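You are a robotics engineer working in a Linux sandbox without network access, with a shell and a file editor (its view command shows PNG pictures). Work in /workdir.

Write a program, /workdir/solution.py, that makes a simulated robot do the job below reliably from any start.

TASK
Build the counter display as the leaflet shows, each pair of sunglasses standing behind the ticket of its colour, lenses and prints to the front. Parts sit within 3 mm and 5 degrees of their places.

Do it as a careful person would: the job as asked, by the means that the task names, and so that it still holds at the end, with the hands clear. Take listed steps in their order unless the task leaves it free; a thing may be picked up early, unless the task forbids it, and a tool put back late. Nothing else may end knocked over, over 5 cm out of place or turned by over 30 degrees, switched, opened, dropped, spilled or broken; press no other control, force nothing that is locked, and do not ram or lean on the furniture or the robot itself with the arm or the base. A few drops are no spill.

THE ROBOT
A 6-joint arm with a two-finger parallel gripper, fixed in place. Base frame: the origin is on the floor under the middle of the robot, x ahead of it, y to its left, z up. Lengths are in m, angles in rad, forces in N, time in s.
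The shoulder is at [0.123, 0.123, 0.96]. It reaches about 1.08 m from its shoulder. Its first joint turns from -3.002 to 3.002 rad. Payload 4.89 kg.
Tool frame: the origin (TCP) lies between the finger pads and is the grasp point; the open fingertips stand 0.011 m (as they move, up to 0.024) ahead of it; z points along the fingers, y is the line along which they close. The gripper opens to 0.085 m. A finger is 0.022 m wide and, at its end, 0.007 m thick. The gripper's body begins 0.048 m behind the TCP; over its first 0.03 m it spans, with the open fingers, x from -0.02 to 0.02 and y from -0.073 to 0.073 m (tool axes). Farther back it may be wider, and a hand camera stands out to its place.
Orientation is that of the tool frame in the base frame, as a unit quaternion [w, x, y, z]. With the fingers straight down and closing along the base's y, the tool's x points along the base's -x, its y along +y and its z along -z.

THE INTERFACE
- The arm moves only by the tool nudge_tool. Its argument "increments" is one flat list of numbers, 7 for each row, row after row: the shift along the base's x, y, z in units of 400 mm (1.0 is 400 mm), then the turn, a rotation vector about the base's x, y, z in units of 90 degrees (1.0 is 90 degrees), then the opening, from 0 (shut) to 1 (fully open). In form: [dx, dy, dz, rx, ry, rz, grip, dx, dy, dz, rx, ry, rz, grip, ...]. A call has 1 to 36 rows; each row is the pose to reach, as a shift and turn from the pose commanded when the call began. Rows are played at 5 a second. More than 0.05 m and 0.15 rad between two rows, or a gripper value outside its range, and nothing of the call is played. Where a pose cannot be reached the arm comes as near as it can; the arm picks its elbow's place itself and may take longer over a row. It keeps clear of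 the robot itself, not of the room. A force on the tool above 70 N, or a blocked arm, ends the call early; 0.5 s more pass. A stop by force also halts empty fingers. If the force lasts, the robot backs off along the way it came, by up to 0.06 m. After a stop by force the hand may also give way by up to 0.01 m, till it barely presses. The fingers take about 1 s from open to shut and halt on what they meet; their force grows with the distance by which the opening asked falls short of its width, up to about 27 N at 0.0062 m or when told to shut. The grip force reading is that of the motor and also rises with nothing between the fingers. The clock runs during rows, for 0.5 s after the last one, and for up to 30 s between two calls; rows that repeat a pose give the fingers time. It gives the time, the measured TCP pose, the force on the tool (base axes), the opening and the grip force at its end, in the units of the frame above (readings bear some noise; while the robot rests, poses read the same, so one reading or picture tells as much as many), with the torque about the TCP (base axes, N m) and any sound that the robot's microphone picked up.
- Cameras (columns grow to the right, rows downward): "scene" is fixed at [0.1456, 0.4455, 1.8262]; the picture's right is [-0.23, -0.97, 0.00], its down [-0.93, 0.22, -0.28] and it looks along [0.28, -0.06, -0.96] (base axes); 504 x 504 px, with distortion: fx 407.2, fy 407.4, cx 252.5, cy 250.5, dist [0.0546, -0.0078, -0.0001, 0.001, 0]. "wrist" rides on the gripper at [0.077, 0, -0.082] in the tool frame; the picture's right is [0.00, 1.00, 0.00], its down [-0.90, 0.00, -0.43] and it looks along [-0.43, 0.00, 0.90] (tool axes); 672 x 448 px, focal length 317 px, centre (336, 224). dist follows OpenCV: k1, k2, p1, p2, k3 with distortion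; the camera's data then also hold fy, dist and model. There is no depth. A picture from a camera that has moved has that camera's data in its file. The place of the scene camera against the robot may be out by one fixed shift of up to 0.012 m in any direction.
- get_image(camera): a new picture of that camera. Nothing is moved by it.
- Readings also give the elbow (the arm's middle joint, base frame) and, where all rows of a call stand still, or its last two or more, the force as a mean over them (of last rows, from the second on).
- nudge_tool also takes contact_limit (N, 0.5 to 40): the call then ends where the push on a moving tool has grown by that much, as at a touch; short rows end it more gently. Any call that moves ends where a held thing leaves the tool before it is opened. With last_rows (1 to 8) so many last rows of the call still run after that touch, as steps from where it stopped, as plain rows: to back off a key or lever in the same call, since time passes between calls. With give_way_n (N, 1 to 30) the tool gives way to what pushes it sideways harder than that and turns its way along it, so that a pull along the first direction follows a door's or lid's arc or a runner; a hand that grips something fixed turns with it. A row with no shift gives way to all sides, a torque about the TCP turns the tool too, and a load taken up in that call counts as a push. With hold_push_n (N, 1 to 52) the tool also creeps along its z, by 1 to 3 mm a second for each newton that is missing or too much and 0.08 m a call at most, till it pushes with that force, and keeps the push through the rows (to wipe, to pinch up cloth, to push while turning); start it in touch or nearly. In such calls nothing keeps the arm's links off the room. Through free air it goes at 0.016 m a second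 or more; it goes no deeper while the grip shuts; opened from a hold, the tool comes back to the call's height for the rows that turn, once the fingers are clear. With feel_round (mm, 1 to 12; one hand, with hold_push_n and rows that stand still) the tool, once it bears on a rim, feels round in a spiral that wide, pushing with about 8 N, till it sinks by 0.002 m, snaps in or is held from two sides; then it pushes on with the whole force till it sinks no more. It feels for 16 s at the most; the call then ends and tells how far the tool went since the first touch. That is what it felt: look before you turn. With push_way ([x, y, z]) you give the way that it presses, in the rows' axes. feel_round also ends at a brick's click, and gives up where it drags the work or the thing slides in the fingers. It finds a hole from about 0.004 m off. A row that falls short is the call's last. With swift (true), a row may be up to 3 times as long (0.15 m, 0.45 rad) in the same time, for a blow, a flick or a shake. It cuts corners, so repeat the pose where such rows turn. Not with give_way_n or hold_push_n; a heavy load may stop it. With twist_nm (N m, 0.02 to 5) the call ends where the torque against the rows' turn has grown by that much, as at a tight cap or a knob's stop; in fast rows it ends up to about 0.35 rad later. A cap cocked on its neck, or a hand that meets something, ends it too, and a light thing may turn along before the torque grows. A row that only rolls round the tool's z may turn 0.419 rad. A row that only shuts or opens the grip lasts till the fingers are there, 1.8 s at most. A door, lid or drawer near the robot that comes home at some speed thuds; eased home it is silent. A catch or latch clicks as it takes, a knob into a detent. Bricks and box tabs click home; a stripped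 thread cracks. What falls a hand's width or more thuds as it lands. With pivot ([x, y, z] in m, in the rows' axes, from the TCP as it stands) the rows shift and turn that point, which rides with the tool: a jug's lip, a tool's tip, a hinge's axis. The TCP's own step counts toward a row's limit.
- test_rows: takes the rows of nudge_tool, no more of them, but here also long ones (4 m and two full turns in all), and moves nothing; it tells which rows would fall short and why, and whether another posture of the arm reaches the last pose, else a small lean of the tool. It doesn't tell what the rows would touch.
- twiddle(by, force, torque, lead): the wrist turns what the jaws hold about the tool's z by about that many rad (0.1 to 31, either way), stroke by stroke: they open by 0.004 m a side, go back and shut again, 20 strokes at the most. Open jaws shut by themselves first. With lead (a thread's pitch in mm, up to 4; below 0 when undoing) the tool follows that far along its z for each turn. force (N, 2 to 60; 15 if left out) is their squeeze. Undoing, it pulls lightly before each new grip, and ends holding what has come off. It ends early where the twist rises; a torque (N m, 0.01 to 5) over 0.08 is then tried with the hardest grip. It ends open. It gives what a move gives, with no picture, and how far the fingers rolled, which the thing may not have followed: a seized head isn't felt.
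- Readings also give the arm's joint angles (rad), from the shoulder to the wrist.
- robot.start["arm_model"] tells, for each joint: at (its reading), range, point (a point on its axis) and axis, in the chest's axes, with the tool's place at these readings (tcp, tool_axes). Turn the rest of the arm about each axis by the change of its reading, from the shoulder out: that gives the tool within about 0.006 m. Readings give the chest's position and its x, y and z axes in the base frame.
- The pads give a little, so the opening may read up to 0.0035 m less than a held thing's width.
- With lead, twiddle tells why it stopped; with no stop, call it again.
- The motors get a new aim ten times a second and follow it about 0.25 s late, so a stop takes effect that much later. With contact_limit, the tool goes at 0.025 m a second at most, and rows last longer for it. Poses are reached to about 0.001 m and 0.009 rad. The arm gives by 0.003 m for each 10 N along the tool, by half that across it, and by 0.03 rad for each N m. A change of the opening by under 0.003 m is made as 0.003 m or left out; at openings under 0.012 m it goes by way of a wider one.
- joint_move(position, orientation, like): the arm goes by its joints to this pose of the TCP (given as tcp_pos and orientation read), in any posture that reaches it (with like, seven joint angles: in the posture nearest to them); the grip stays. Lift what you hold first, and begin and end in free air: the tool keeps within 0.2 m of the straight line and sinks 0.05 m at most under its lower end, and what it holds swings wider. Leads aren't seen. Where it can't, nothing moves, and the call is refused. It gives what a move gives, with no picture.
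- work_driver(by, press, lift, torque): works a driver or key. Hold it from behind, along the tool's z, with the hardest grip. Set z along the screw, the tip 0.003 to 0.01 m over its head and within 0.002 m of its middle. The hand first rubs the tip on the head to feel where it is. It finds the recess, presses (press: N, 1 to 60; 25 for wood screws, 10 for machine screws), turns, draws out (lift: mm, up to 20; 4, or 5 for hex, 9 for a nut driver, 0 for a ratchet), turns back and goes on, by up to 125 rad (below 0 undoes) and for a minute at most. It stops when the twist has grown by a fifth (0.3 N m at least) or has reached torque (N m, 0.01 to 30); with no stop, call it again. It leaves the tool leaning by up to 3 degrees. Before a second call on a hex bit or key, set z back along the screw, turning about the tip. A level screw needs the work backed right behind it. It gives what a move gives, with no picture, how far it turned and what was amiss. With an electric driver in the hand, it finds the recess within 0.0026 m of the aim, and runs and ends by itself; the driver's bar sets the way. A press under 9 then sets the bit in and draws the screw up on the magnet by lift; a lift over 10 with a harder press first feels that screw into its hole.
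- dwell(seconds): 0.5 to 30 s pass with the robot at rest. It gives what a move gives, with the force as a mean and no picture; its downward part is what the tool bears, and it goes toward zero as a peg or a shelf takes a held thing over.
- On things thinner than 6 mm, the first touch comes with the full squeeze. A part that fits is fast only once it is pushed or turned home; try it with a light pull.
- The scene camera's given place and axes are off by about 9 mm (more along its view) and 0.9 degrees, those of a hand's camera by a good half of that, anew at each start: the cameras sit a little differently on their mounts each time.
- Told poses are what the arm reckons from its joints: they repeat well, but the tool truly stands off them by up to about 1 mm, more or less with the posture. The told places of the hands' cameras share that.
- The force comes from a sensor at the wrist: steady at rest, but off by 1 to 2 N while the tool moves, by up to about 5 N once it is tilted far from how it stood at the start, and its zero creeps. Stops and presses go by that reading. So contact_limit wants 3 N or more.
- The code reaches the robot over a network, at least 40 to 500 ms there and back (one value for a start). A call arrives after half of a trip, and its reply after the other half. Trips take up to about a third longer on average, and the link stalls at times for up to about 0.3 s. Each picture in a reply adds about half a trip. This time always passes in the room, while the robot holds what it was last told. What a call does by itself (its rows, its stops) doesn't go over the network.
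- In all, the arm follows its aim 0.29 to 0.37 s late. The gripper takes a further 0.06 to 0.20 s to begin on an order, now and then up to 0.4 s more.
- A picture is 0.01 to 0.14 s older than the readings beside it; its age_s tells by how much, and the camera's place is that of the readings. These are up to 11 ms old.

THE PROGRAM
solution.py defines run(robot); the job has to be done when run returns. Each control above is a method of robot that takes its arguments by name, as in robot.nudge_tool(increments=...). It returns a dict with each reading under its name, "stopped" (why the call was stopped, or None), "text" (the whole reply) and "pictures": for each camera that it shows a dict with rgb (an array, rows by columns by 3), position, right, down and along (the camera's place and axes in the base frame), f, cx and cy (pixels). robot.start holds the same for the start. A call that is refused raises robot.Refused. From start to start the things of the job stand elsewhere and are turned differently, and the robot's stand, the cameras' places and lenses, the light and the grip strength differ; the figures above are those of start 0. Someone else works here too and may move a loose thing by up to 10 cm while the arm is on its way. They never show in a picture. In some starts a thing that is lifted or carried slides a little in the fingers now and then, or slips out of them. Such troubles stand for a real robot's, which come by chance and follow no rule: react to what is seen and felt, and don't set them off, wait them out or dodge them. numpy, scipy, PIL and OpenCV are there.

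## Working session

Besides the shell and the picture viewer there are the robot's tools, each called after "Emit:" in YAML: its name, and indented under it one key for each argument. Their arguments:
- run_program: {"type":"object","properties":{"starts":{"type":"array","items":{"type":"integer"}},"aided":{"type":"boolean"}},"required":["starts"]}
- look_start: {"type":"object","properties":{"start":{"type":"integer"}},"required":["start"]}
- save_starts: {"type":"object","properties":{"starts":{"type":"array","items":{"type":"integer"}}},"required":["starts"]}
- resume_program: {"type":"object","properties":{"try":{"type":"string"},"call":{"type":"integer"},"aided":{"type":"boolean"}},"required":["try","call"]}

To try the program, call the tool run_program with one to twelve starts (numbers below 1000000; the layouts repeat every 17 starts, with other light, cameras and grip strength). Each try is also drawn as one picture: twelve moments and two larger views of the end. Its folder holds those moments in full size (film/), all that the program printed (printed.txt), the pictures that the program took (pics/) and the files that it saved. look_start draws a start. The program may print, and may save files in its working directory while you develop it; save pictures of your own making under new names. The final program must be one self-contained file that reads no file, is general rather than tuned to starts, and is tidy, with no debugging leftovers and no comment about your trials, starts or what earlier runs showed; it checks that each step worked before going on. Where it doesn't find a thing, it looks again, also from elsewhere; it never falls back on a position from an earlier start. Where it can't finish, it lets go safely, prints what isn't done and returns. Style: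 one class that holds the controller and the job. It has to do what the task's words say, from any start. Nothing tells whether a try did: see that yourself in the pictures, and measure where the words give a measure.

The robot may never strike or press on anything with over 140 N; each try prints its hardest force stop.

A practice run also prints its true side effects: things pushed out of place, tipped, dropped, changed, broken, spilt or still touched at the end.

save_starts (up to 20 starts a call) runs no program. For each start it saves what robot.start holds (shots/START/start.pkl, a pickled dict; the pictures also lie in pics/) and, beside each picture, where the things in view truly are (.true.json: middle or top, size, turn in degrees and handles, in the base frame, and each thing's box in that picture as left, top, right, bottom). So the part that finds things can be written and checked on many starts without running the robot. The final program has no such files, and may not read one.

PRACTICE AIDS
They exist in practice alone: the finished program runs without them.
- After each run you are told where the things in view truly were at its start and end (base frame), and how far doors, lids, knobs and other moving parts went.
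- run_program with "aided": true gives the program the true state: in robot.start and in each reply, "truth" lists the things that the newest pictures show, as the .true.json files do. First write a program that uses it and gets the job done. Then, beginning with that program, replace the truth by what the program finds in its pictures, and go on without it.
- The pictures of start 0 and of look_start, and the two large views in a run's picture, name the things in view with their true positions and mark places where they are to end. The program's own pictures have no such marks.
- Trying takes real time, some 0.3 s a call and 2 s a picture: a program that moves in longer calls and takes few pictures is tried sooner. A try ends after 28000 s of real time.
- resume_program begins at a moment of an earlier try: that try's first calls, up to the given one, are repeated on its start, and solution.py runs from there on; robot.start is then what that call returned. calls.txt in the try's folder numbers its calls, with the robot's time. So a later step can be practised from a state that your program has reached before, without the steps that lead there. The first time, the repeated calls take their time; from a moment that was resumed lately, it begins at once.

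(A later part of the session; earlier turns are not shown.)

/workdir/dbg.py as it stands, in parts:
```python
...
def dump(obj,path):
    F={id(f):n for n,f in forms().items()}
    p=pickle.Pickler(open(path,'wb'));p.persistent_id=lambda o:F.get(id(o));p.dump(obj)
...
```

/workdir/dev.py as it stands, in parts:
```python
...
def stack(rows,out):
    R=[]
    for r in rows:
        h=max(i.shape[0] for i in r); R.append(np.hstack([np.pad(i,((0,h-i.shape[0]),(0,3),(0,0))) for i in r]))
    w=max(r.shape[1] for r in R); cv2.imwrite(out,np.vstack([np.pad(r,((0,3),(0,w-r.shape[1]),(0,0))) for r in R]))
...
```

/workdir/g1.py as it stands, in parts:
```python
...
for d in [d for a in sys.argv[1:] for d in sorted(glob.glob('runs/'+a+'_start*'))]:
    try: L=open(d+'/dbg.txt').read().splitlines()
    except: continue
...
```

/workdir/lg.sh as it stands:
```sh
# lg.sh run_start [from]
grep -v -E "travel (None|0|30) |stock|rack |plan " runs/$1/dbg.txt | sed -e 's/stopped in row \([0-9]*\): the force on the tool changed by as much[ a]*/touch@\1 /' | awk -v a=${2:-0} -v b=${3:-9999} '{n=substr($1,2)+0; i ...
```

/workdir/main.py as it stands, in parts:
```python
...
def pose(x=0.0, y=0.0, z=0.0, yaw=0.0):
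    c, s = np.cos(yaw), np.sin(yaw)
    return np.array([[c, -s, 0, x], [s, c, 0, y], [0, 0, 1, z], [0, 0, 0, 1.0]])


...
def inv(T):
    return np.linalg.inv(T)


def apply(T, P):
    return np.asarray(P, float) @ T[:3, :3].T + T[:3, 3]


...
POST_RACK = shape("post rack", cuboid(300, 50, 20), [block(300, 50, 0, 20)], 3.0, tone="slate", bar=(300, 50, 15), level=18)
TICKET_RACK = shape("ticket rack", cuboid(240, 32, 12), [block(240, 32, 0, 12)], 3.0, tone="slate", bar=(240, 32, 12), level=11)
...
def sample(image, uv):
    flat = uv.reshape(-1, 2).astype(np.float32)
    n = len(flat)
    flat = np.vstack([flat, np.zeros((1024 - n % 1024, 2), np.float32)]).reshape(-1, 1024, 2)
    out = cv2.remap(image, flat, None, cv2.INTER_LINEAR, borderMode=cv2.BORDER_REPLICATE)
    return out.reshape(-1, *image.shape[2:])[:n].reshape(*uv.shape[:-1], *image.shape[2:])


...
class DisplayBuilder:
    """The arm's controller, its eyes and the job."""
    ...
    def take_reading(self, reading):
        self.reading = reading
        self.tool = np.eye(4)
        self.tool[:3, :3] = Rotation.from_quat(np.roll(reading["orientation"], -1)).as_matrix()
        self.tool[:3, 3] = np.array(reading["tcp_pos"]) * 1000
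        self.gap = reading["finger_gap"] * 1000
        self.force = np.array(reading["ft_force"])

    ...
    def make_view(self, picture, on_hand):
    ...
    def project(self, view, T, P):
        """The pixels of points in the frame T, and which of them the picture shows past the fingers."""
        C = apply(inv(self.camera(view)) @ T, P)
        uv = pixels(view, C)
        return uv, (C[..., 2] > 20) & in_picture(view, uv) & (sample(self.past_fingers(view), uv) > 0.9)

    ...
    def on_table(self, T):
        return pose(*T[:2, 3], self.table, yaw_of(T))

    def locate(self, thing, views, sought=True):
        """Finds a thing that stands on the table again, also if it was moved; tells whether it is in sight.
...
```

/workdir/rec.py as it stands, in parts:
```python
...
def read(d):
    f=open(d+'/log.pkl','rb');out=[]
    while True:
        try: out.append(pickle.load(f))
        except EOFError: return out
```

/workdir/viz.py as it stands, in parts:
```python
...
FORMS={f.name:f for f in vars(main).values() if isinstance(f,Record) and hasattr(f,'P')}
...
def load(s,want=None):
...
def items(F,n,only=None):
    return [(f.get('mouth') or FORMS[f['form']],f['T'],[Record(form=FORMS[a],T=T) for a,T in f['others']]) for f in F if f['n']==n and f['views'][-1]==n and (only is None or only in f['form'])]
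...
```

View /workdir/runs/062_start156/film.png

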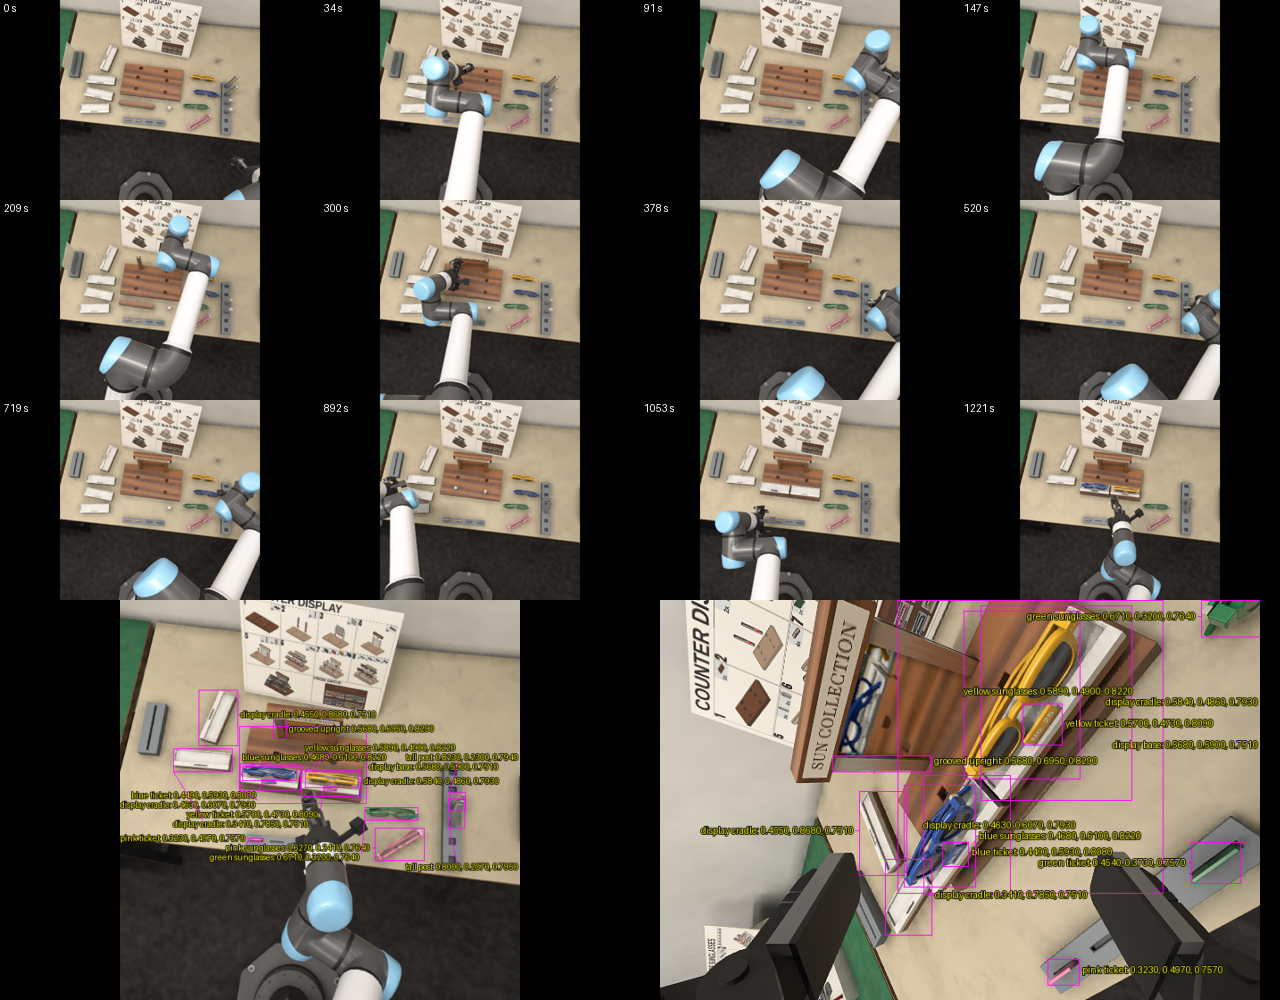

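```bash
cd /workdir && cat f1.py; cat viz.py | head -40; sh lg.sh 062_start156 168 268 | grep -v -E "align|base 0" | cut -c1-150
```

```text
import json,cv2,numpy as np,dbg,main
from main import *
from viz import overlay
from dev import stack
np.set_printoptions(suppress=True,precision=2,linewidth=200)
def ctl(state):
    c=DisplayBuilder.__new__(DisplayBuilder);vars(c).update(dbg.load(state));return c
def pic(c,path,gap):
    p=json.load(open(path+'_wrist.json'));p['rgb']=cv2.imread(path+'_wrist.png')[...,::-1]
    c.gap=gap;told=np.eye(4);told[:3,:3]=Rotation.from_matrix(np.array([p[k] for k in('right','down','along')]).T).as_matrix();told[:3,3]=np.array(p['position'])*1000
    c.tool=told@inv(MOUNT);h=c.held;c.held=None;v=c.make_view(p,True);c.held=h;v.n=int(path[-3:]);return v
if __name__=='__main__':
    c=ctl('runs/051_start109/state106.pkl');B=c.base.T
    print(B[:3,3],yaw_of(B)/DEG)
    for path in('runs/048_start109/pics/123','runs/049_start109/pics/128','runs/050_start109/pics/130'):
        v=pic(c,path,4);T=inv(B)@v.tool;print(T[:3,3],T[:3,1],T[:3,2])
    import rec
    L=rec.read('runs/051_start109')
    for n in range(92,103):
        r=L[n][2]
        if 'tcp_pos' in r:
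            c.take_reading(r);T=inv(B)@c.tool;print(n,T[:3,3],T[:3,1]*100,T[:3,2],r['ft_force'],r['torque'])
    print((inv(c.grip)))
import sys,pickle,glob,numpy as np,cv2
import main,rec
from main import *
from dev import stack
np.set_printoptions(suppress=True,precision=2,linewidth=200)
FORMS={f.name:f for f in vars(main).values() if isinstance(f,Record) and hasattr(f,'P')}
class R: pass
def rundir(s): return s if '/' in str(s) else sorted(glob.glob('runs/*_start%s'%s))[-1]
def load(s,want=None):
    d=rundir(s);L=rec.read(d);r=R();r.start=L[0][2];c=DisplayBuilder(r);V={}
    for n,(name,kw,res) in enumerate(L[1:],1):
        if name=='get_image':
            if want is None or n in want:
                cam=kw['camera'];V[n]=c.make_view(res['pictures'][cam],cam=='wrist');V[n].n=n
        elif 'tcp_pos' in res: c.take_reading(res)
    F=[];f=open(d+'/fits.pkl','rb')
    try:
        while True: F.append(pickle.load(f))
    except EOFError: pass
    c.eye=F[-1]['eye'];c.table=740.
    try: c.cast=pickle.load(open(d+'/state.pkl','rb'))['cast']
    except Exception: pass
    return c,V,F,L
def overlay(c,v,items,s=2,crop=None):
    im=cv2.resize(np.clip(v.rgb[...,::-1]*min(2,215/np.percentile(v.rgb,97)),0,255).astype(np.uint8),None,fx=s,fy=s,interpolation=cv2.INTER_CUBIC);U=[np.zeros((0,2))]
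    for k,(m,T,others) in enumerate(items):
        uv=c.visible(v,m,T,others).uv
        U.append(uv)
        for p in uv: cv2.circle(im,tuple(np.clip(np.round(((p+.5)*s-.5)*16),-99999,99999).astype(int)),12,[(0,0,255),(0,255,0),(255,0,255),(255,255,0)][k%4],-1,cv2.LINE_AA,4)
    U=np.vstack(U)
    if crop is not None and len(U):
        a=(np.maximum(U.min(0)-crop,0)*s).astype(int);b=((U.max(0)+crop)*s).astype(int);im=im[a[1]:b[1],a[0]:b[0]]
    im=np.ascontiguousarray(im[::-1,::-1]);cv2.putText(im,str(v.n),(3,14),0,.5,(0,255,255));return im
def items(F,n,only=None):
    return [(f.get('mouth') or FORMS[f['form']],f['T'],[Record(form=FORMS[a],T=T) for a,T in f['others']]) for f in F if f['n']==n and f['views'][-1]==n and (only is None or only in f['form'])]
if __name__=='__main__':
    # viz.py start scale percol n n n ...   (n:form crops to that form; n: draws nothing)
    s,per=float(sys.argv[2]),int(sys.argv[3]);specs=[a.split(':') for a in sys.argv[4:]]
    c,V,F,L=load(sys.argv[1],{int(a[0]) for a in specs})
    ims=[overlay(c,V[int(a[0])],items(F,int(a[0]),(a[1] or '-') if len(a)>1 else None),s,25 if len(a)>1 else None) for a in specs]
#168 placed header 534 (0.84 0.64 [0.26 1.00 0.44] [0.29 -0.07 -0.19]) (0.84 0.64 [0.26 1.00 0.44] [0.29 -0.07 -0.19])
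#168 ===== tall post None [-85.0 16.0 6.00]
#170 grasp 5.41 [0.00 2.15 90.3] 8.00 38.0
#172 pregrasp 0.78 243 [-0.13 0.90 -0.21] [-0.01 -0.22 -0.10]
#175 gripped 16.0 16.0 [0.30 -0.50 0.30] [0.06 0.13 -0.19]
#176 anchor 0.66 154 [0.16 0.01 -0.01] -0.01
#178 held tall post  (0.42 0.49 [-0.06 -0.10 0.06] -0.01) (0.49 0.73 [-1.21 -0.15 0.15] -3.33) SLID
#179 travel 70 0 1.50 [21.8 17.4]
#181 held tall post  (0.52 0.74 [-0.01 0.16 -0.03] -0.06) 
#183 held tall post  (0.51 0.81 [-0.12 0.13 0.12] -0.09) 
#186   move touch@10 [-0.29 -0.05 21.1] gap 16.0 F [0.30 -0.60 0.50] ()
#186 insert (0 0) 15.1 [0.30 -0.60 0.50] [0.16 0.24 15.1]
#188 held tall post J (0.57 0.84 [-0.22 0.12 -0.02] -0.84) (0.61 0.94 [-0.43 0.11 -0.63] -3.52) 
#190 held tall post J (0.54 0.85 [-0.28 0.00 0.16] -0.24) (0.59 0.95 [-0.23 0.00 -0.58] -2.52) 
#192 held tall post  (0.57 0.84 [0.13 0.02 -0.18] 0.07) 
#194 held tall post  (0.57 0.86 [-0.01 0.01 -0.04] -0.05) 
#199   move touch@10 [-0.11 0.21 21.3] gap 16.0 F [0.50 -0.70 0.70] ()
#199 insert (0 0) 15.3 [0.50 -0.70 0.70] [0.11 -0.46 15.3]
#201 held tall post J (0.60 0.89 [-0.03 -0.01 -0.36] -1.18) (0.64 0.96 [-0.14 -0.01 -0.68] -2.61) 
#203 held tall post J (0.58 0.97 [-0.06 -0.00 -0.09] -0.21) 
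#205 held tall post  (0.56 0.93 [0.16 -0.01 -0.22] 0.06) 
#207 held tall post  (0.57 0.92 [0.07 -0.01 -0.15] -0.06) 
#213   move touch@10 [0.29 0.21 21.9] gap 16.0 F [0.30 -1.00 1.30] ()
#213 insert (0 0) 15.9 [0.30 -1.00 1.30] [-0.26 -1.66 16.0]
#215 held tall post J (0.63 0.97 [0.05 0.00 -0.50] -1.46) 
#217 held tall post J (0.59 0.95 [0.09 -0.02 -0.10] -0.01) 
#219 held tall post  (0.62 0.96 [0.07 -0.01 -0.16] -0.09) 
#221 held tall post  (0.61 0.96 [0.05 -0.01 -0.07] -0.03) 
#227   move touch@8 [0.42 0.18 24.0] gap 16.0 F [0.60 -0.80 1.00] ()
#227 insert (1.50 1.50) 18.0 [0.60 -0.80 1.00] [1.40 0.37 18.0]
#229 held tall post J (0.63 0.96 [0.09 -0.02 -0.12] -0.03) 
#234   move touch@7 [0.08 0.13 23.8] gap 16.0 F [0.00 0.00 1.00] ()
#234 insert (-1.50 -1.50) 17.8 [0.00 0.00 1.00] [-1.67 -2.41 17.8]
#236 held tall post J (0.61 0.97 [0.05 -0.02 -0.08] -0.06) 
#240   move touch@8 [1.07 0.68 23.8] gap 16.0 F [0.20 -0.90 1.10] ()
#240 insert (1.50 -1.50) 17.8 [0.20 -0.90 1.10] [0.89 -3.91 17.8]
#242 held tall post J (0.63 0.97 [0.09 -0.03 -0.12] -0.04) 
#245   move touch@8 [0.72 0.92 24.1] gap 16.0 F [-0.10 -0.50 1.30] ()
#245 insert (-1.50 1.50) 18.1 [-0.10 -0.50 1.30] [-1.78 -0.37 18.1]
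#247 held tall post J (0.62 0.99 [0.08 -0.02 -0.10] -0.03) 
#252   move touch@8 [0.71 0.02 23.5] gap 16.0 F [0.30 -0.50 1.00] ()
#252 insert (3.60 0) 17.5 [0.30 -0.50 1.00] [2.82 -2.03 17.5]
#254 held tall post J (0.64 0.97 [0.14 -0.04 -0.16] -0.00) 
#259   move touch@8 [0.98 0.38 23.9] gap 16.0 F [0.20 -0.70 1.50] ()
#259 insert (-3.60 0) 17.9 [0.20 -0.70 1.50] [-4.11 -1.95 18.0]
#261 held tall post J (0.61 0.98 [0.06 -0.02 -0.08] -0.03) 
#263 held tall post J (0.58 0.97 [0.06 -0.02 -0.10] -0.05) 
#263 SETBACK the tall post did not go into its seat
#265 held tall post  (0.60 0.90 [0.00 -0.03 -0.05] -0.07) 
#266   move touch@19 [-0.05 0.79 20.3] gap 16.0 F [0.50 -0.50 0.40] ()
#266 rested [0.50 -0.50 0.40] [0.46 -0.68 14.3]
#268 ===== tall post None [-85.0 16.0 6.00]
```

```bash
cd /workdir && cat > t156.py <<'E'
import sys
from viz import *
c,V,F,L=load(sys.argv[1],set())
name=sys.argv[2];a,b=int(sys.argv[3]),int(sys.argv[4])
for n in range(a,b):
    k,kw,r=L[n]
    if k!='get_image': continue
    tr=r.get('truth') or [];tr=tr['things'] if isinstance(tr,dict) else tr
    fs=[f for f in F if f['n']==n and f['form']==name]
    if not fs: continue
    T=fs[-1]['T'];m=apply(T,(0,0,FORMS[name].size[2]/2))
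    ts=[t for t in tr if name in t['name']]
    if not ts: print(n,'no truth',m);continue
    t=min(ts,key=lambda t:np.linalg.norm(np.array(t['centre'])*1000-m))
    print(n,'est',m,T[:3,2]*57.3,'true-est',np.array(t['centre'])*1000-m,{k:v for k,v in t.items() if k not in('centre','name','box','size')})
E
python3 t156.py runs/062_start156 "tall post" 168 268; python3 viz.py runs/062_start156 2 3 170 172:tall 176:tall 178:tall 183:tall 221:tall
```

```text
170 est [781.81 186.91 791.34] [ 4.21  4.6  56.96] true-est [2.19 2.09 2.66] {'yaw': -44.0, 'tilt': 0, 'foot_top_z': [0.746, 0.842]}
172 est [781.38 186.03 791.23] [ 4.35  4.44 56.96] true-est [2.62 2.97 2.77] {'yaw': -44.0, 'tilt': 0, 'foot_top_z': [0.746, 0.842]}
176 est [781.37 186.18 791.22] [ 4.41  4.17 56.98] true-est [2.63 2.82 2.78] {'yaw': -45.0, 'tilt': 0, 'foot_top_z': [0.746, 0.842]}
178 est [786.85 192.1  834.96] [ 1.89  1.99 57.23] true-est [0.15 0.9  3.04] {'yaw': -45.0, 'tilt': 0, 'foot_top_z': [0.79, 0.885]}
181 est [519.66 662.23 835.17] [-0.06 -0.08 57.3 ] true-est [0.34 0.77 2.83] {'yaw': -46.0, 'tilt': 3, 'foot_top_z': [0.79, 0.886]}
183 est [519.68 662.11 815.61] [-0.1   0.01 57.3 ] true-est [0.32 0.89 3.39] {'yaw': -46.0, 'tilt': 3, 'foot_top_z': [0.771, 0.867]}
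188 est [520.62 663.02 811.07] [-0.65 -0.5  57.29] true-est [0.38 0.98 2.93] {'yaw': -46.0, 'tilt': 3, 'foot_top_z': [0.766, 0.862]}
190 est [521.2  663.48 822.91] [-0.82 -0.64 57.29] true-est [-0.2   0.52  3.09] {'yaw': -46.0, 'tilt': 3, 'foot_top_z': [0.778, 0.874]}
192 est [519.11 661.23 835.6 ] [ 0.44  0.06 57.3 ] true-est [-0.11  0.77  2.4 ] {'yaw': -46.0, 'tilt': 2, 'foot_top_z': [0.79, 0.886]}
194 est [520.53 662.41 815.48] [-0.29 -0.08 57.3 ] true-est [0.47 0.59 2.52] {'yaw': -45.0, 'tilt': 2, 'foot_top_z': [0.77, 0.866]}
201 est [520.66 662.69 811.34] [-1.12 -0.84 57.28] true-est [-0.66  0.31  2.66] {'yaw': -45.0, 'tilt': 2, 'foot_top_z': [0.766, 0.862]}
203 est [520.58 662.88 823.74] [-1.28 -0.96 57.28] true-est [0.42 0.12 2.26] {'yaw': -45.0, 'tilt': 2, 'foot_top_z': [0.778, 0.874]}
205 est [519.66 661.44 835.48] [ 0.23  0.14 57.3 ] true-est [0.34 0.56 2.52] {'yaw': -46.0, 'tilt': 1, 'foot_top_z': [0.79, 0.885]}
207 est [520.66 662.37 815.01] [ 0.15  0.01 57.3 ] true-est [0.34 0.63 1.99] {'yaw': -46.0, 'tilt': 1, 'foot_top_z': [0.769, 0.865]}
215 est [521.12 662.48 811.44] [-1.35 -1.11 57.27] true-est [-0.12 -0.48  1.56] {'yaw': -45.0, 'tilt': 1, 'foot_top_z': [0.765, 0.861]}
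217 est [521.46 662.6  823.14] [-1.34 -1.1  57.27] true-est [-0.46 -0.6   1.86] {'yaw': -45.0, 'tilt': 1, 'foot_top_z': [0.777, 0.873]}
219 est [519.13 661.92 836.02] [ 0.05  0.07 57.3 ] true-est [-0.13  0.08  0.98] {'yaw': -46.0, 'tilt': 1, 'foot_top_z': [0.79, 0.885]}
221 est [520.43 661.5  815.43] [ 0.09  0.12 57.3 ] true-est [-0.43 -0.5   1.57] {'yaw': -46.0, 'tilt': 1, 'foot_top_z': [0.77, 0.865]}
229 est [518.2  661.85 812.09] [-0.05  0.03 57.3 ] true-est [-0.2  -0.85  1.91] {'yaw': -45.0, 'tilt': 0, 'foot_top_z': [0.766, 0.862]}
236 est [523.35 662.06 812.15] [-0.21  0.03 57.3 ] true-est [-0.35 -0.06  1.85] {'yaw': -46.0, 'tilt': 0, 'foot_top_z': [0.766, 0.862]}
242 est [521.49 664.28 812.09] [-0.31 -0.03 57.3 ] true-est [-0.49 -0.28  1.91] {'yaw': -46.0, 'tilt': 0, 'foot_top_z': [0.766, 0.862]}
247 est [521.23 659.47 811.96] [ 0.2  -0.13 57.3 ] true-est [-0.23 -0.47  2.04] {'yaw': -46.0, 'tilt': 1, 'foot_top_z': [0.766, 0.862]}
254 est [518.94 664.47 811.24] [-0.56 -0.03 57.3 ] true-est [ 0.06 -0.47  1.76] {'yaw': -45.0, 'tilt': 0, 'foot_top_z': [0.765, 0.861]}
261 est [523.21 659.13 811.56] [-0.16 -0.2  57.3 ] true-est [-0.21 -0.13  2.44] {'yaw': -46.0, 'tilt': 0, 'foot_top_z': [0.766, 0.861]}
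263 est [522.9  659.24 823.87] [-0.16 -0.22 57.3 ] true-est [ 0.1  -0.24  2.13] {'yaw': -46.0, 'tilt': 0, 'foot_top_z': [0.778, 0.873]}
265 est [777.78 183.29 838.8 ] [ 0.14  0.37 57.3 ] true-est [-0.78 -0.29  1.2 ] {'yaw': -44.0, 'tilt': 1, 'foot_top_z': [0.793, 0.888]}
```

View /workdir/v/a.png

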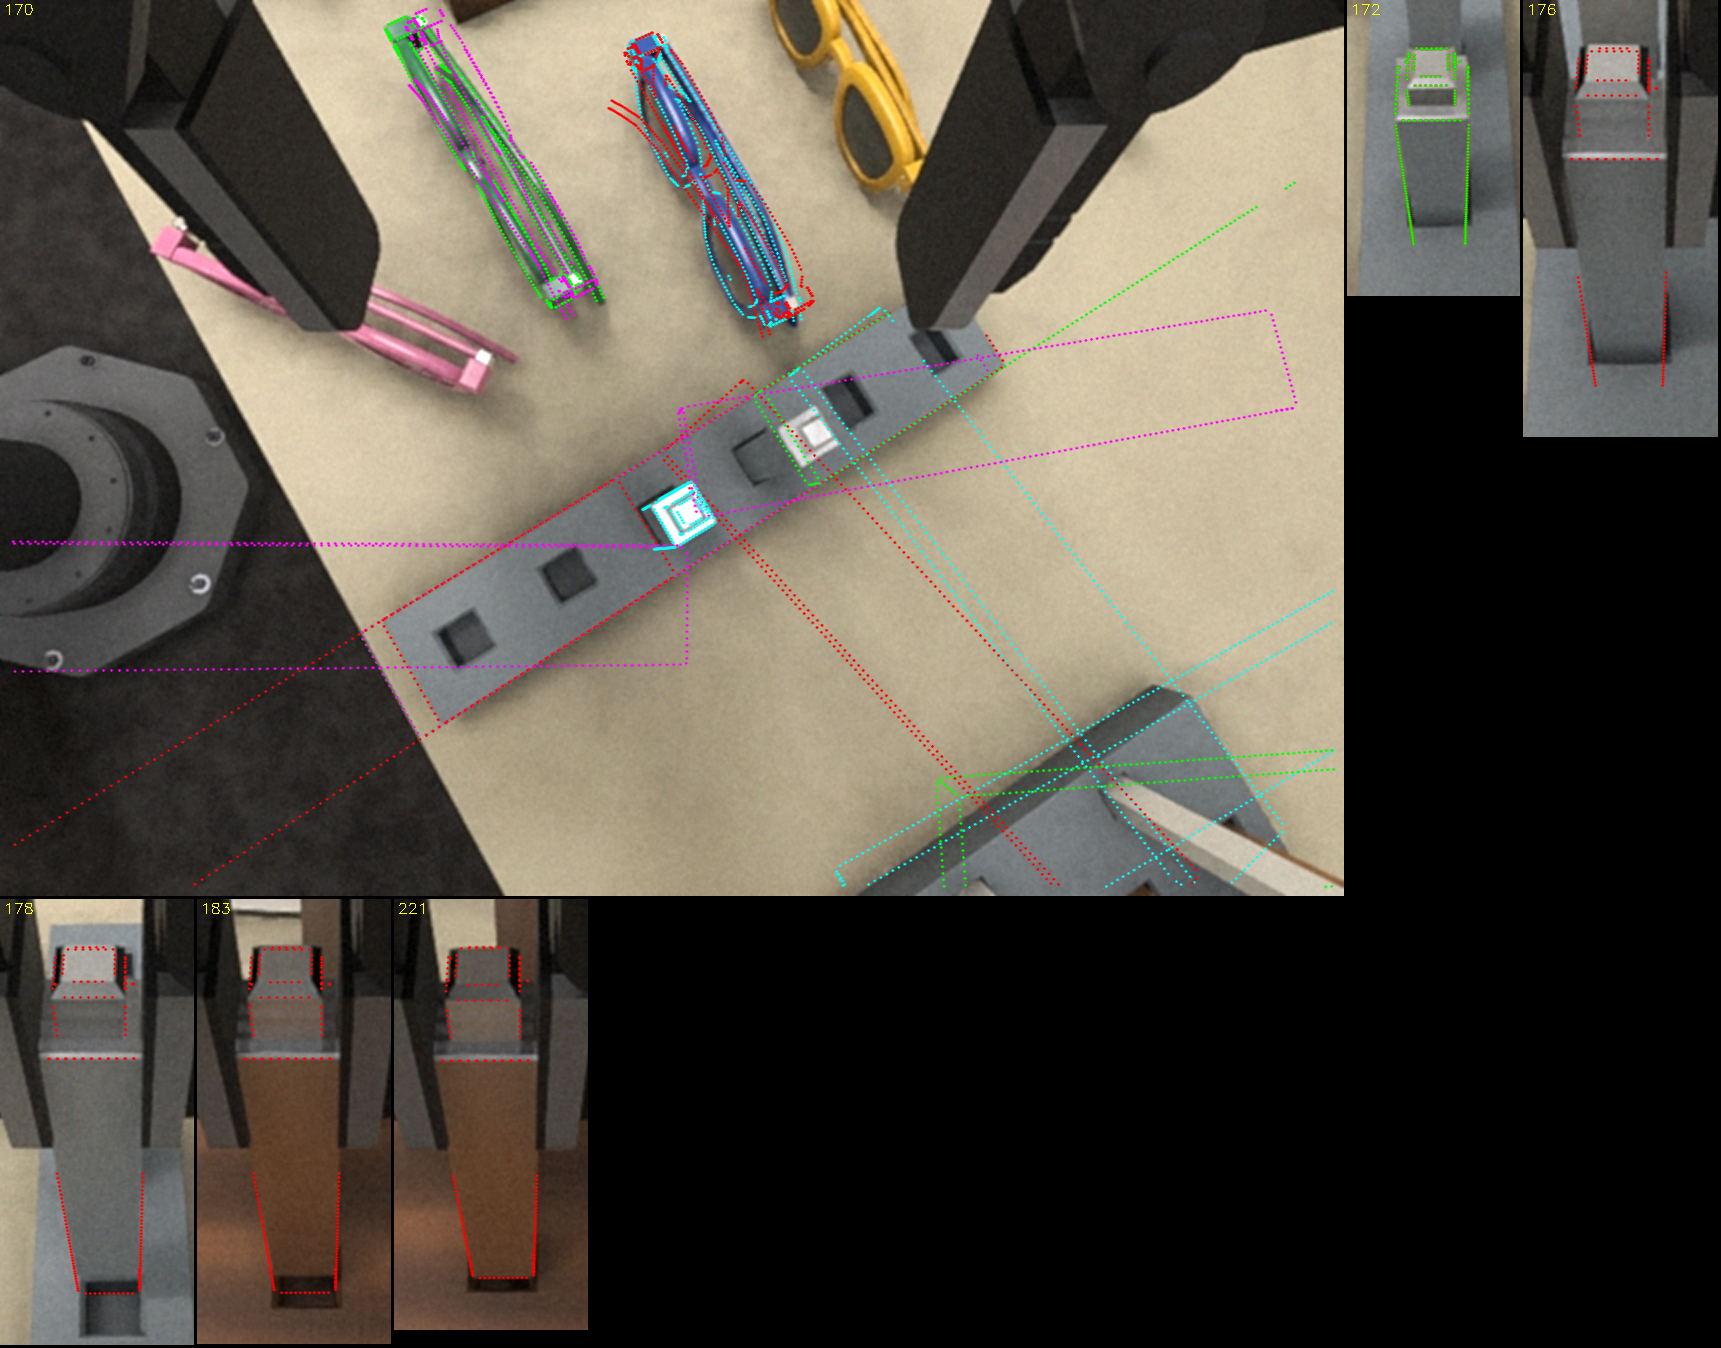

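```bash
cd /workdir && grep -H "NOTE ends" runs/06[0-2]_start*/dbg.txt | sed 's/runs\///; s/\/dbg.txt//' ; ls *.py | tr '\n' ' '; cat dbg.py
```

```text
061_start150:#139 NOTE ends header 8.00 0.59 0.29
061_start150:#139 NOTE ends header 6.00 0.56 0.28
061_start152:#66 NOTE ends post rack 4.00 0.55 0.05
061_start153:#61 NOTE ends post rack 14.0 0.47 0.12
061_start154:#155 NOTE ends post rack 4.00 0.53 0.17
062_start155:#349 NOTE ends ticket rack 13.0 0.52 0.11
062_start156:#41 NOTE ends post rack 5.00 0.77 0.10
062_start156:#75 NOTE ends post rack 14.0 0.50 0.12
062_start156:#170 NOTE ends post rack 10.00 0.67 0.10
062_start156:#275 NOTE ends post rack 9.00 0.76 0.14
062_start163:#124 NOTE ends header 10.0 0.78 0.18
062_start163:#168 NOTE ends post rack 8.00 0.67 0.10
062_start163:#168 NOTE ends post rack 8.00 0.67 0.10
an.py b1.py ch.py core.py dbg.py dev.py e.py e1.py e10.py e11.py e12.py e13.py e2.py e3.py e4.py e5.py e6.py e7.py e8.py e9.py e_a.py e_b.py e_c.py e_d.py ed.py exp1.py explore.py f1.py f2.py f3.py f4.py f5.py f6.py f7.py f8.py f9.py fin.py final.py g1.py g2.py g3.py g4.py g5.py g6.py ge.py gr.py gs.py gy.py h1.py h2.py h3.py h4.py h5.py hg.py hg2.py hg3.py hset.py j1.py j2.py j3.py k1.py k2.py lint.py m1.py m2.py m3.py m4.py m5.py m6.py m7.py main.py main_v1.py mem.py mont.py ms.py ms2.py off.py p1.py p1_v10.py p1_v11.py p1_v12.py p1_v13.py p1_v14.py p1_v15.py p1_v16.py p1_v17.py p1_v2.py p1_v3.py p1_v4.py p1_v5.py p1_v6.py p1_v7.py p1_v8.py p1_v9.py p2.py p2_v10.py p2_v11.py p2_v12.py p2_v13.py p2_v14.py p2_v15.py p2_v16.py p2_v17.py p2_v2.py p2_v3.py p2_v4.py p2_v5.py p2_v6.py p2_v7.py p2_v8.py p2_v9.py p3_v10.py p3_v11.py p3_v12.py p3_v13.py p3_v14.py p3_v15.py p3_v16.py p3_v17.py p3_v2.py p3_v3.py p3_v4.py p3_v5.py p3_v6.py p3_v7.py p3_v8.py p3_v9.py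 part1.py part2.py part3.py probe.py q1.py r1.py r2.py rec.py rp.py rw.py safe_035.py safe_048.py show.py sl.py sm.py solution.py stage.py t1.py t10.py t11.py t12.py t13.py t14.py t15.py t156.py t16.py t17.py t18.py t19.py t2.py t20.py t21.py t22.py t23.py t24.py t3.py t4.py t5.py t6.py t7.py t8.py t9.py te.py tl.py tr.py truth.py ts.py u1.py u2.py viz.py w1.py w2.py w3.py w4.py w5.py w6.py wrapper.py y1.py y2.py z1.py z2.py zh.py zm.py import numpy as np,pickle,time,io
def forms():
    import main
    return {f.name:f for f in vars(main).values() if isinstance(f,main.Record) and hasattr(f,'P')}
def dump(obj,path):
    F={id(f):n for n,f in forms().items()}
    p=pickle.Pickler(open(path,'wb'));p.persistent_id=lambda o:F.get(id(o));p.dump(obj)
def load(path):
    F=forms();u=pickle.Unpickler(open(path,'rb'));u.persistent_load=lambda n:F[n];return u.load()
class D:
    f=None;robot=None;fits=None;echo=False
    def start(s,robot): s.f=open('dbg.txt','w');s.robot=robot;s.fits=open('fits.pkl','wb');s.t=time.time()
    def fmt(s,x):
        if isinstance(x,np.ndarray): return '['+' '.join(s.fmt(v) for v in x)+']'
        if isinstance(x,(list,tuple)): return '('+' '.join(s.fmt(v) for v in x)+')'
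        if isinstance(x,(float,np.floating)): return ('%.2f'%x if abs(x)<10 else '%.1f'%x)
        return str(x)
    def __call__(s,*a):
        t='#%d '%(s.robot.n if s.robot else 0)+' '.join(s.fmt(x) for x in a)
        if s.f: s.f.write(t+'\n');s.f.flush()
        if s.echo: print(t)
    def move(s,c,goal,options):
        r=c.reading
        snd=[l[:90] for l in r['text'].split('\n') if 'reach' in l or 'sound' in l or 'heard' in l]
        if r['stopped'] or snd: s('  move',str(r['stopped'])[:60],c.tool[:3,3]-goal[:3,3],'gap',c.gap,'F',c.force,snd)
    def view(s,c,v): v.n=s.robot.n if s.robot else 0
    def state(s,c):
        if s.f:
            dump({k:v for k,v in vars(c).items() if k not in('robot','reading')},'state%d.pkl'%s.robot.n);pickle.dump(dict(cast=c.cast),open('state.pkl','wb'))
    def fit(s,c,form,res,views,others):
        if s.fits: pickle.dump(dict(n=s.robot.n,form=form.name,T=res.T,good=res.good,count=res.count,eye=c.eye,views=[v.n for v in views],others=[(o.form.name,o.T) for o in others]),s.fits);s.fits.flush()
DBG=D()
```

```bash
cd /workdir && nproc && cat > rk.py <<'E'
# rack location at each sighting against the truth
import sys,glob,re,pickle,numpy as np,dbg,rec,main,importlib,os
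from main import *
from multiprocessing import Pool
np.set_printoptions(suppress=True,precision=2,linewidth=200)
def cases(d):
    out=[]
    try: L=rec.read(d)
    except Exception: return out
    txt=open(d+'/dbg.txt').read()
    for m in re.finditer(r'#(\d+) ===== (upright|tall post|ticket|header) ',txt):
        n=int(m[1])
        if not os.path.exists(d+'/state%d.pkl'%n): continue
        k=next((k for k in range(n+1,min(n+5,len(L))) if L[k][0]=='get_image'),None)
        if k is None: continue
        r=L[k][2];tr=r.get('truth') or [];tr=tr['things'] if isinstance(tr,dict) else tr
        prev=next(L[j][2] for j in range(k-1,0,-1) if 'tcp_pos' in L[j][2] and L[j][0]!='get_image')
        out.append(dict(d=d,n=n,k=k,kind=m[2],pic=r['pictures']['wrist'],truth=tr,reading={a:prev[a] for a in('orientation','tcp_pos','finger_gap','ft_force')}))
    return out
if __name__=='__main__':
    D=[d for a in sys.argv[1:] for d in sorted(glob.glob('runs/'+a+'_start*'))]
    C=sum(Pool(4).map(cases,D),[]);pickle.dump(C,open('rk.pkl','wb'));print(len(C))
E
python3 rk.py 059 060 061 062
cat > rk2.py <<'E'
import sys,pickle,numpy as np,dbg,main
from main import *
from multiprocessing import Pool
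np.set_printoptions(suppress=True,precision=2,linewidth=200)
C=pickle.load(open('rk.pkl','rb'))
def setup(q):
    c=DisplayBuilder.__new__(DisplayBuilder);vars(c).update(dbg.load(q['d']+'/state%d.pkl'%q['n']));c.take_reading(q['reading'])
    v=c.make_view(q['pic'],True);v.n=q['k'];return c,v
def err(q,rack,T):
    name,slots=('ticket',[-90,-30,30,90]) if rack.form is TICKET_RACK else ('tall post',range(-125,126,50))
    P=[apply(inv(T),np.array(t['centre'])*1000) for t in q['truth'] if name in t['name'] or name=='tall post' and 'upright' in t['name']]
    P=[p for p in P if abs(p[1])<6 and abs(p[0])<150 and p[2]<95]
    if not P: return np.nan
    return np.median([min((s-p[0] for s in slots),key=abs) for p in P])
def one(i):
    q=C[i]
    if q['kind']=='header': return None
    c,v=setup(q);form=TICKET_RACK if q['kind']=='ticket' else POST_RACK
    rack=next(t for t in c.things if t.form is form)
    if c.project(v,rack.T,form.P)[1].mean()<0.2: return None
    T0=rack.T;e0=err(q,rack,T0);out=[]
    for shift in (0,)+tuple(SH):
        c.shift(rack,T0@pose(shift));c.locate(rack,[v]);out.append(err(q,rack,rack.T))
    return q['d'][5:],q['k'],form.name,e0,*out
SH=(7,-12)
if __name__=='__main__':
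    R=[r for r in Pool(4).map(one,range(len(C))) if r]
    for name in('post rack','ticket rack'):
        E=np.array([r[3:] for r in R if r[2]==name and np.isfinite(r[3:]).all()])
        print(name,len(E),'rms',np.sqrt((E**2).mean(0)),'>2.5:',(abs(E)>2.5).sum(0))
    for r in R:
        if abs(r[4])>2.5: print(r[:3],np.array(r[3:]))
E
time python3 rk2.py
```

```text
2
407
post rack 176 rms [4.23 4.44 4.44 6.95] >2.5: [18 24 24 44]
ticket rack 167 rms [0.95 0.71 3.22 4.22] >2.5: [ 3  2 27 28]
('059_start119', 457, 'ticket rack') [-0.87 -3.35 -3.31 -3.28]
('059_start129', 37, 'post rack') [ 0.32 -3.17 -3.26 -3.3 ]
('060_start139', 37, 'post rack') [ 0.38 -4.92 -4.89 -4.9 ]
('060_start139', 147, 'post rack') [-2.18 -9.64 -9.65 -9.59]
('060_start145', 558, 'ticket rack') [-6.85 -5.19 -0.3  -5.32]
('060_start146', 37, 'post rack') [-1.36 -4.84 -4.84 -4.88]
('060_start146', 143, 'post rack') [-2.26 -9.26 -9.25 -9.24]
('062_start156', 41, 'post rack') [ 0.86 -4.61 -4.48 -4.47]
('062_start156', 170, 'post rack') [-1.4  -8.86 -8.84 -8.74]
('062_start156', 313, 'post rack') [-14.49 -14.8  -14.79 -14.8 ]
('062_start156', 317, 'post rack') [-14.8  -14.61 -14.6  -14.61]
('062_start156', 321, 'post rack') [-14.61 -14.72 -14.72 -14.72]
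('062_start156', 325, 'post rack') [-14.72 -14.69 -14.69 -14.69]
('062_start156', 329, 'post rack') [-14.69 -14.47 -14.45 -14.47]
('062_start156', 333, 'post rack') [-14.47 -14.62 -14.62 -14.62]
('062_start156', 337, 'post rack') [-14.62 -14.95 -14.94 -14.95]
('062_start156', 341, 'post rack') [-14.95 -14.46 -14.44 -14.46]
('062_start156', 345, 'post rack') [-14.46 -14.49 -14.5  -14.49]
('062_start156', 349, 'post rack') [-14.49 -14.81 -14.82 -14.81]
('062_start156', 353, 'post rack') [-14.81 -14.58 -14.59 -14.58]
('062_start156', 357, 'post rack') [-14.58 -14.77 -14.79 -14.77]
('062_start156', 364, 'post rack') [-14.43 -14.43 -14.44 -14.43]
('062_start156', 368, 'post rack') [-14.43 -14.54 -14.54 -14.54]
('062_start163', 41, 'post rack') [ 0.69 -2.83 -2.91 -2.89]
('062_start163', 168, 'post rack') [ 0.2  -7.31 -7.3  -7.25]
('062_start163', 206, 'post rack') [-7.41 -4.04 -4.17 -4.24]
real	1m13.138s
user	2m19.195s
sys	0m2.796s
```

```bash
cd /workdir && cat > rk3.py <<'E'
from rk2 import *
import cv2
ims=[]
for d,k in (('062_start156',170),('062_start148',None),('062_start160',None),('062_start161',None)):
  for kind,form,lv in(('tall post',POST_RACK,20),('ticket',TICKET_RACK,12)):
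    q=[q for q in C if d in q['d'] and q['kind']==kind][0 if kind=='tall post' else 2]
    c,v=setup(q);rack=next(t for t in c.things if t.form is form)
    T=c.fit(form,c.on_table(rack.T),[v],(2,2,.5,0,0,.01)).T
    X,Y=np.meshgrid(np.arange(-170,170,.25),np.arange(-32,32,.25))
    uv,ok=c.project(v,T,np.stack([X,Y,0*X+lv],-1));im=np.ascontiguousarray(sample(v.rgb,uv)[...,::-1])
    im=np.clip(im*1.3,0,255).astype(np.uint8)
    for x in range(-160,161,5): cv2.line(im,(4*(x+170),0),(4*(x+170),12 if x%25==0 else 5),(0,0,255))
    for y in range(-30,31,5): cv2.line(im,(0,4*(y+32)),(10,4*(y+32)),(0,0,255))
    if kind=='tall post':
        for x in range(-125,126,50): cv2.rectangle(im,(4*(x+170-9),4*(32-11)),(4*(x+170+9),4*(32+11)),(0,255,0))
    ims.append(im)
cv2.imwrite('v/a.png',np.vstack(ims[:5]+ims[6:7]))
E
python3 rk3.py
```

```text
Traceback (most recent call last):
  File "/workdir/rk3.py", line 6, in <module>
    q=[q for q in C if d in q['d'] and q['kind']==kind][0 if kind=='tall post' else 2]
      ~~~~~~~~~~~~~~~~~~~~~~~~~~~~~~~~~~~~~~~~~~~~~~~~~^^^^^^^^^^^^^^^^^^^^^^^^^^^^^^^
IndexError: list index out of range
```

View /workdir/v/a.png

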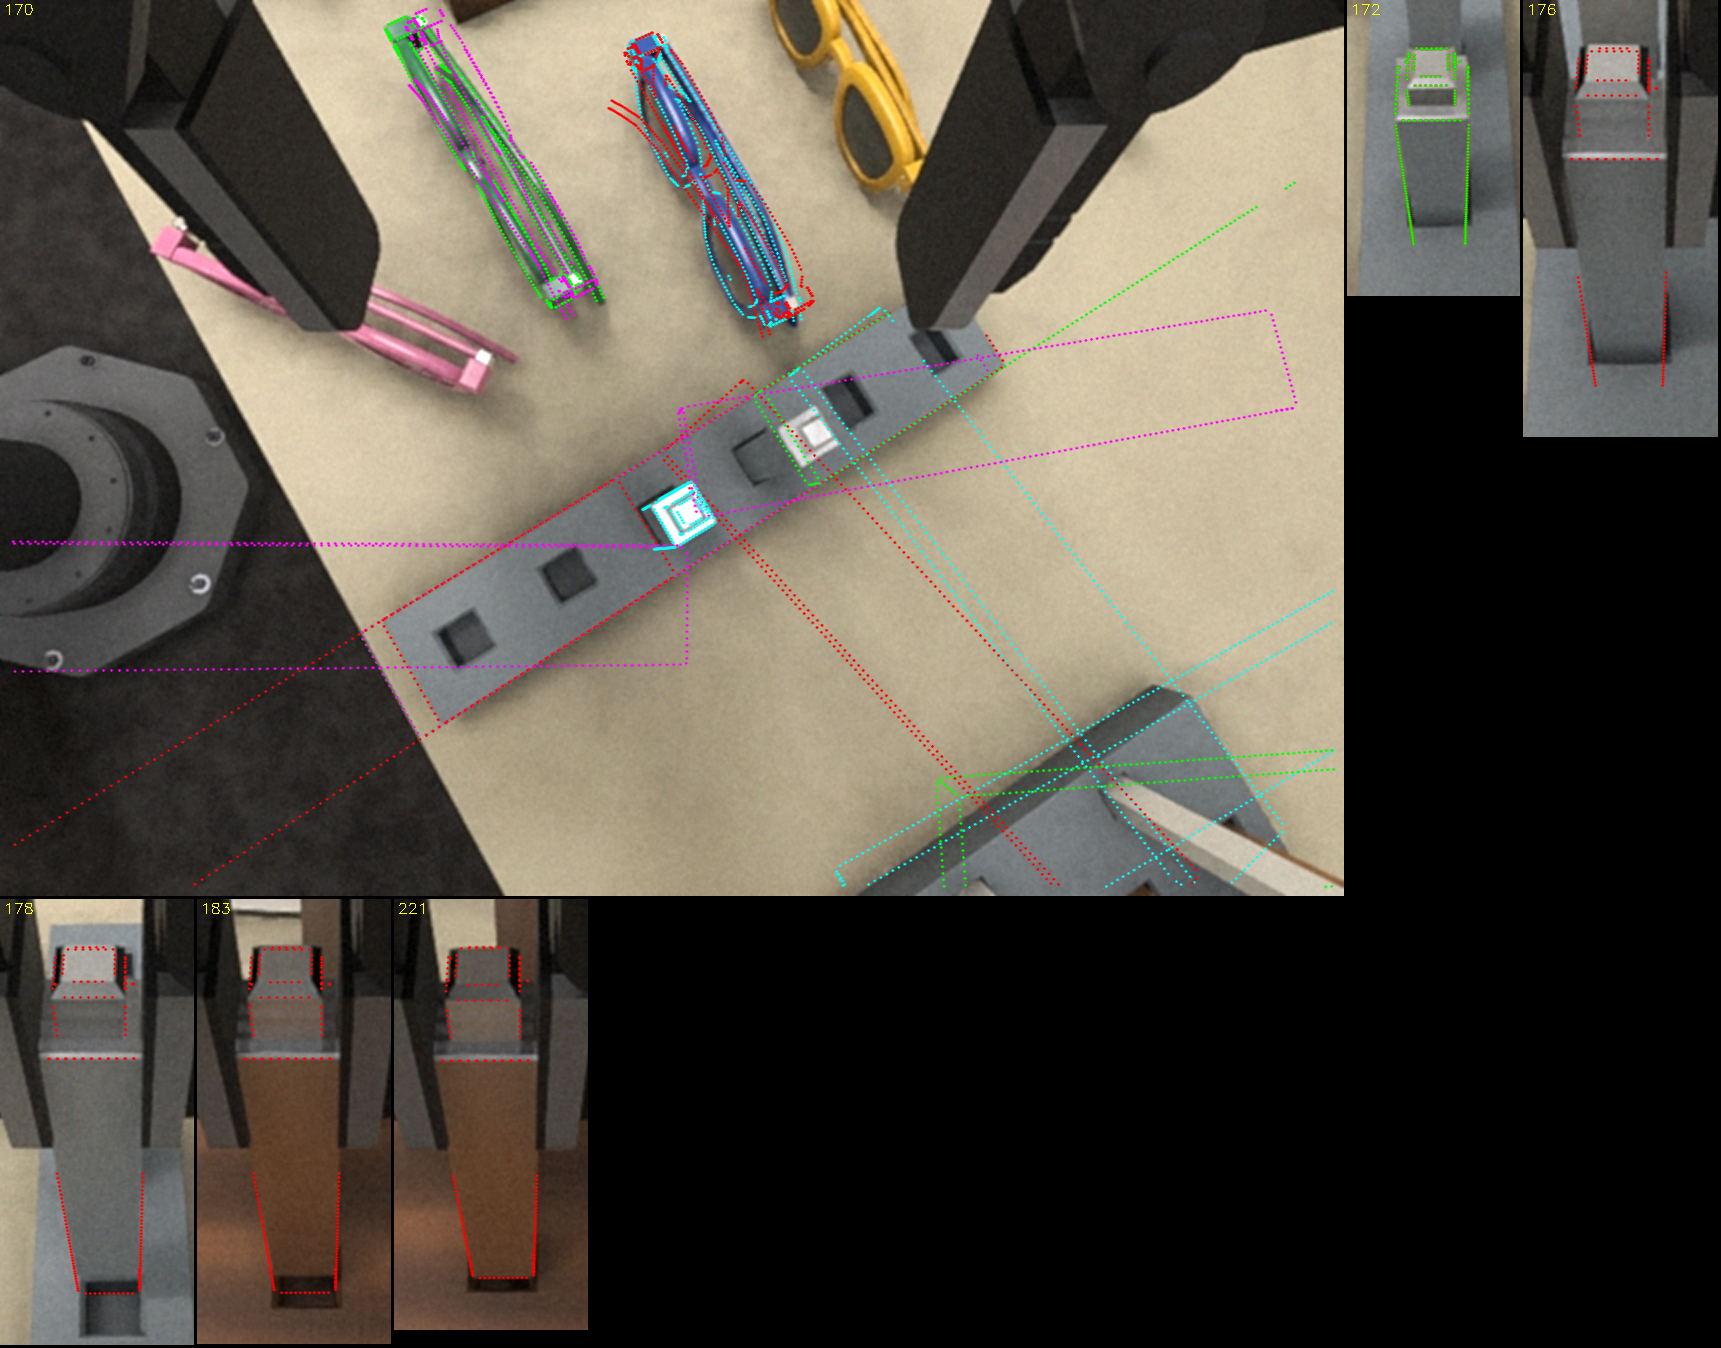

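```bash
cd /workdir && sed -i "s/\[0 if kind=='tall post' else 2\]/[0 if kind=='tall post' else -1]/" rk3.py && python3 rk3.py && echo ok
```

```text
ok
```

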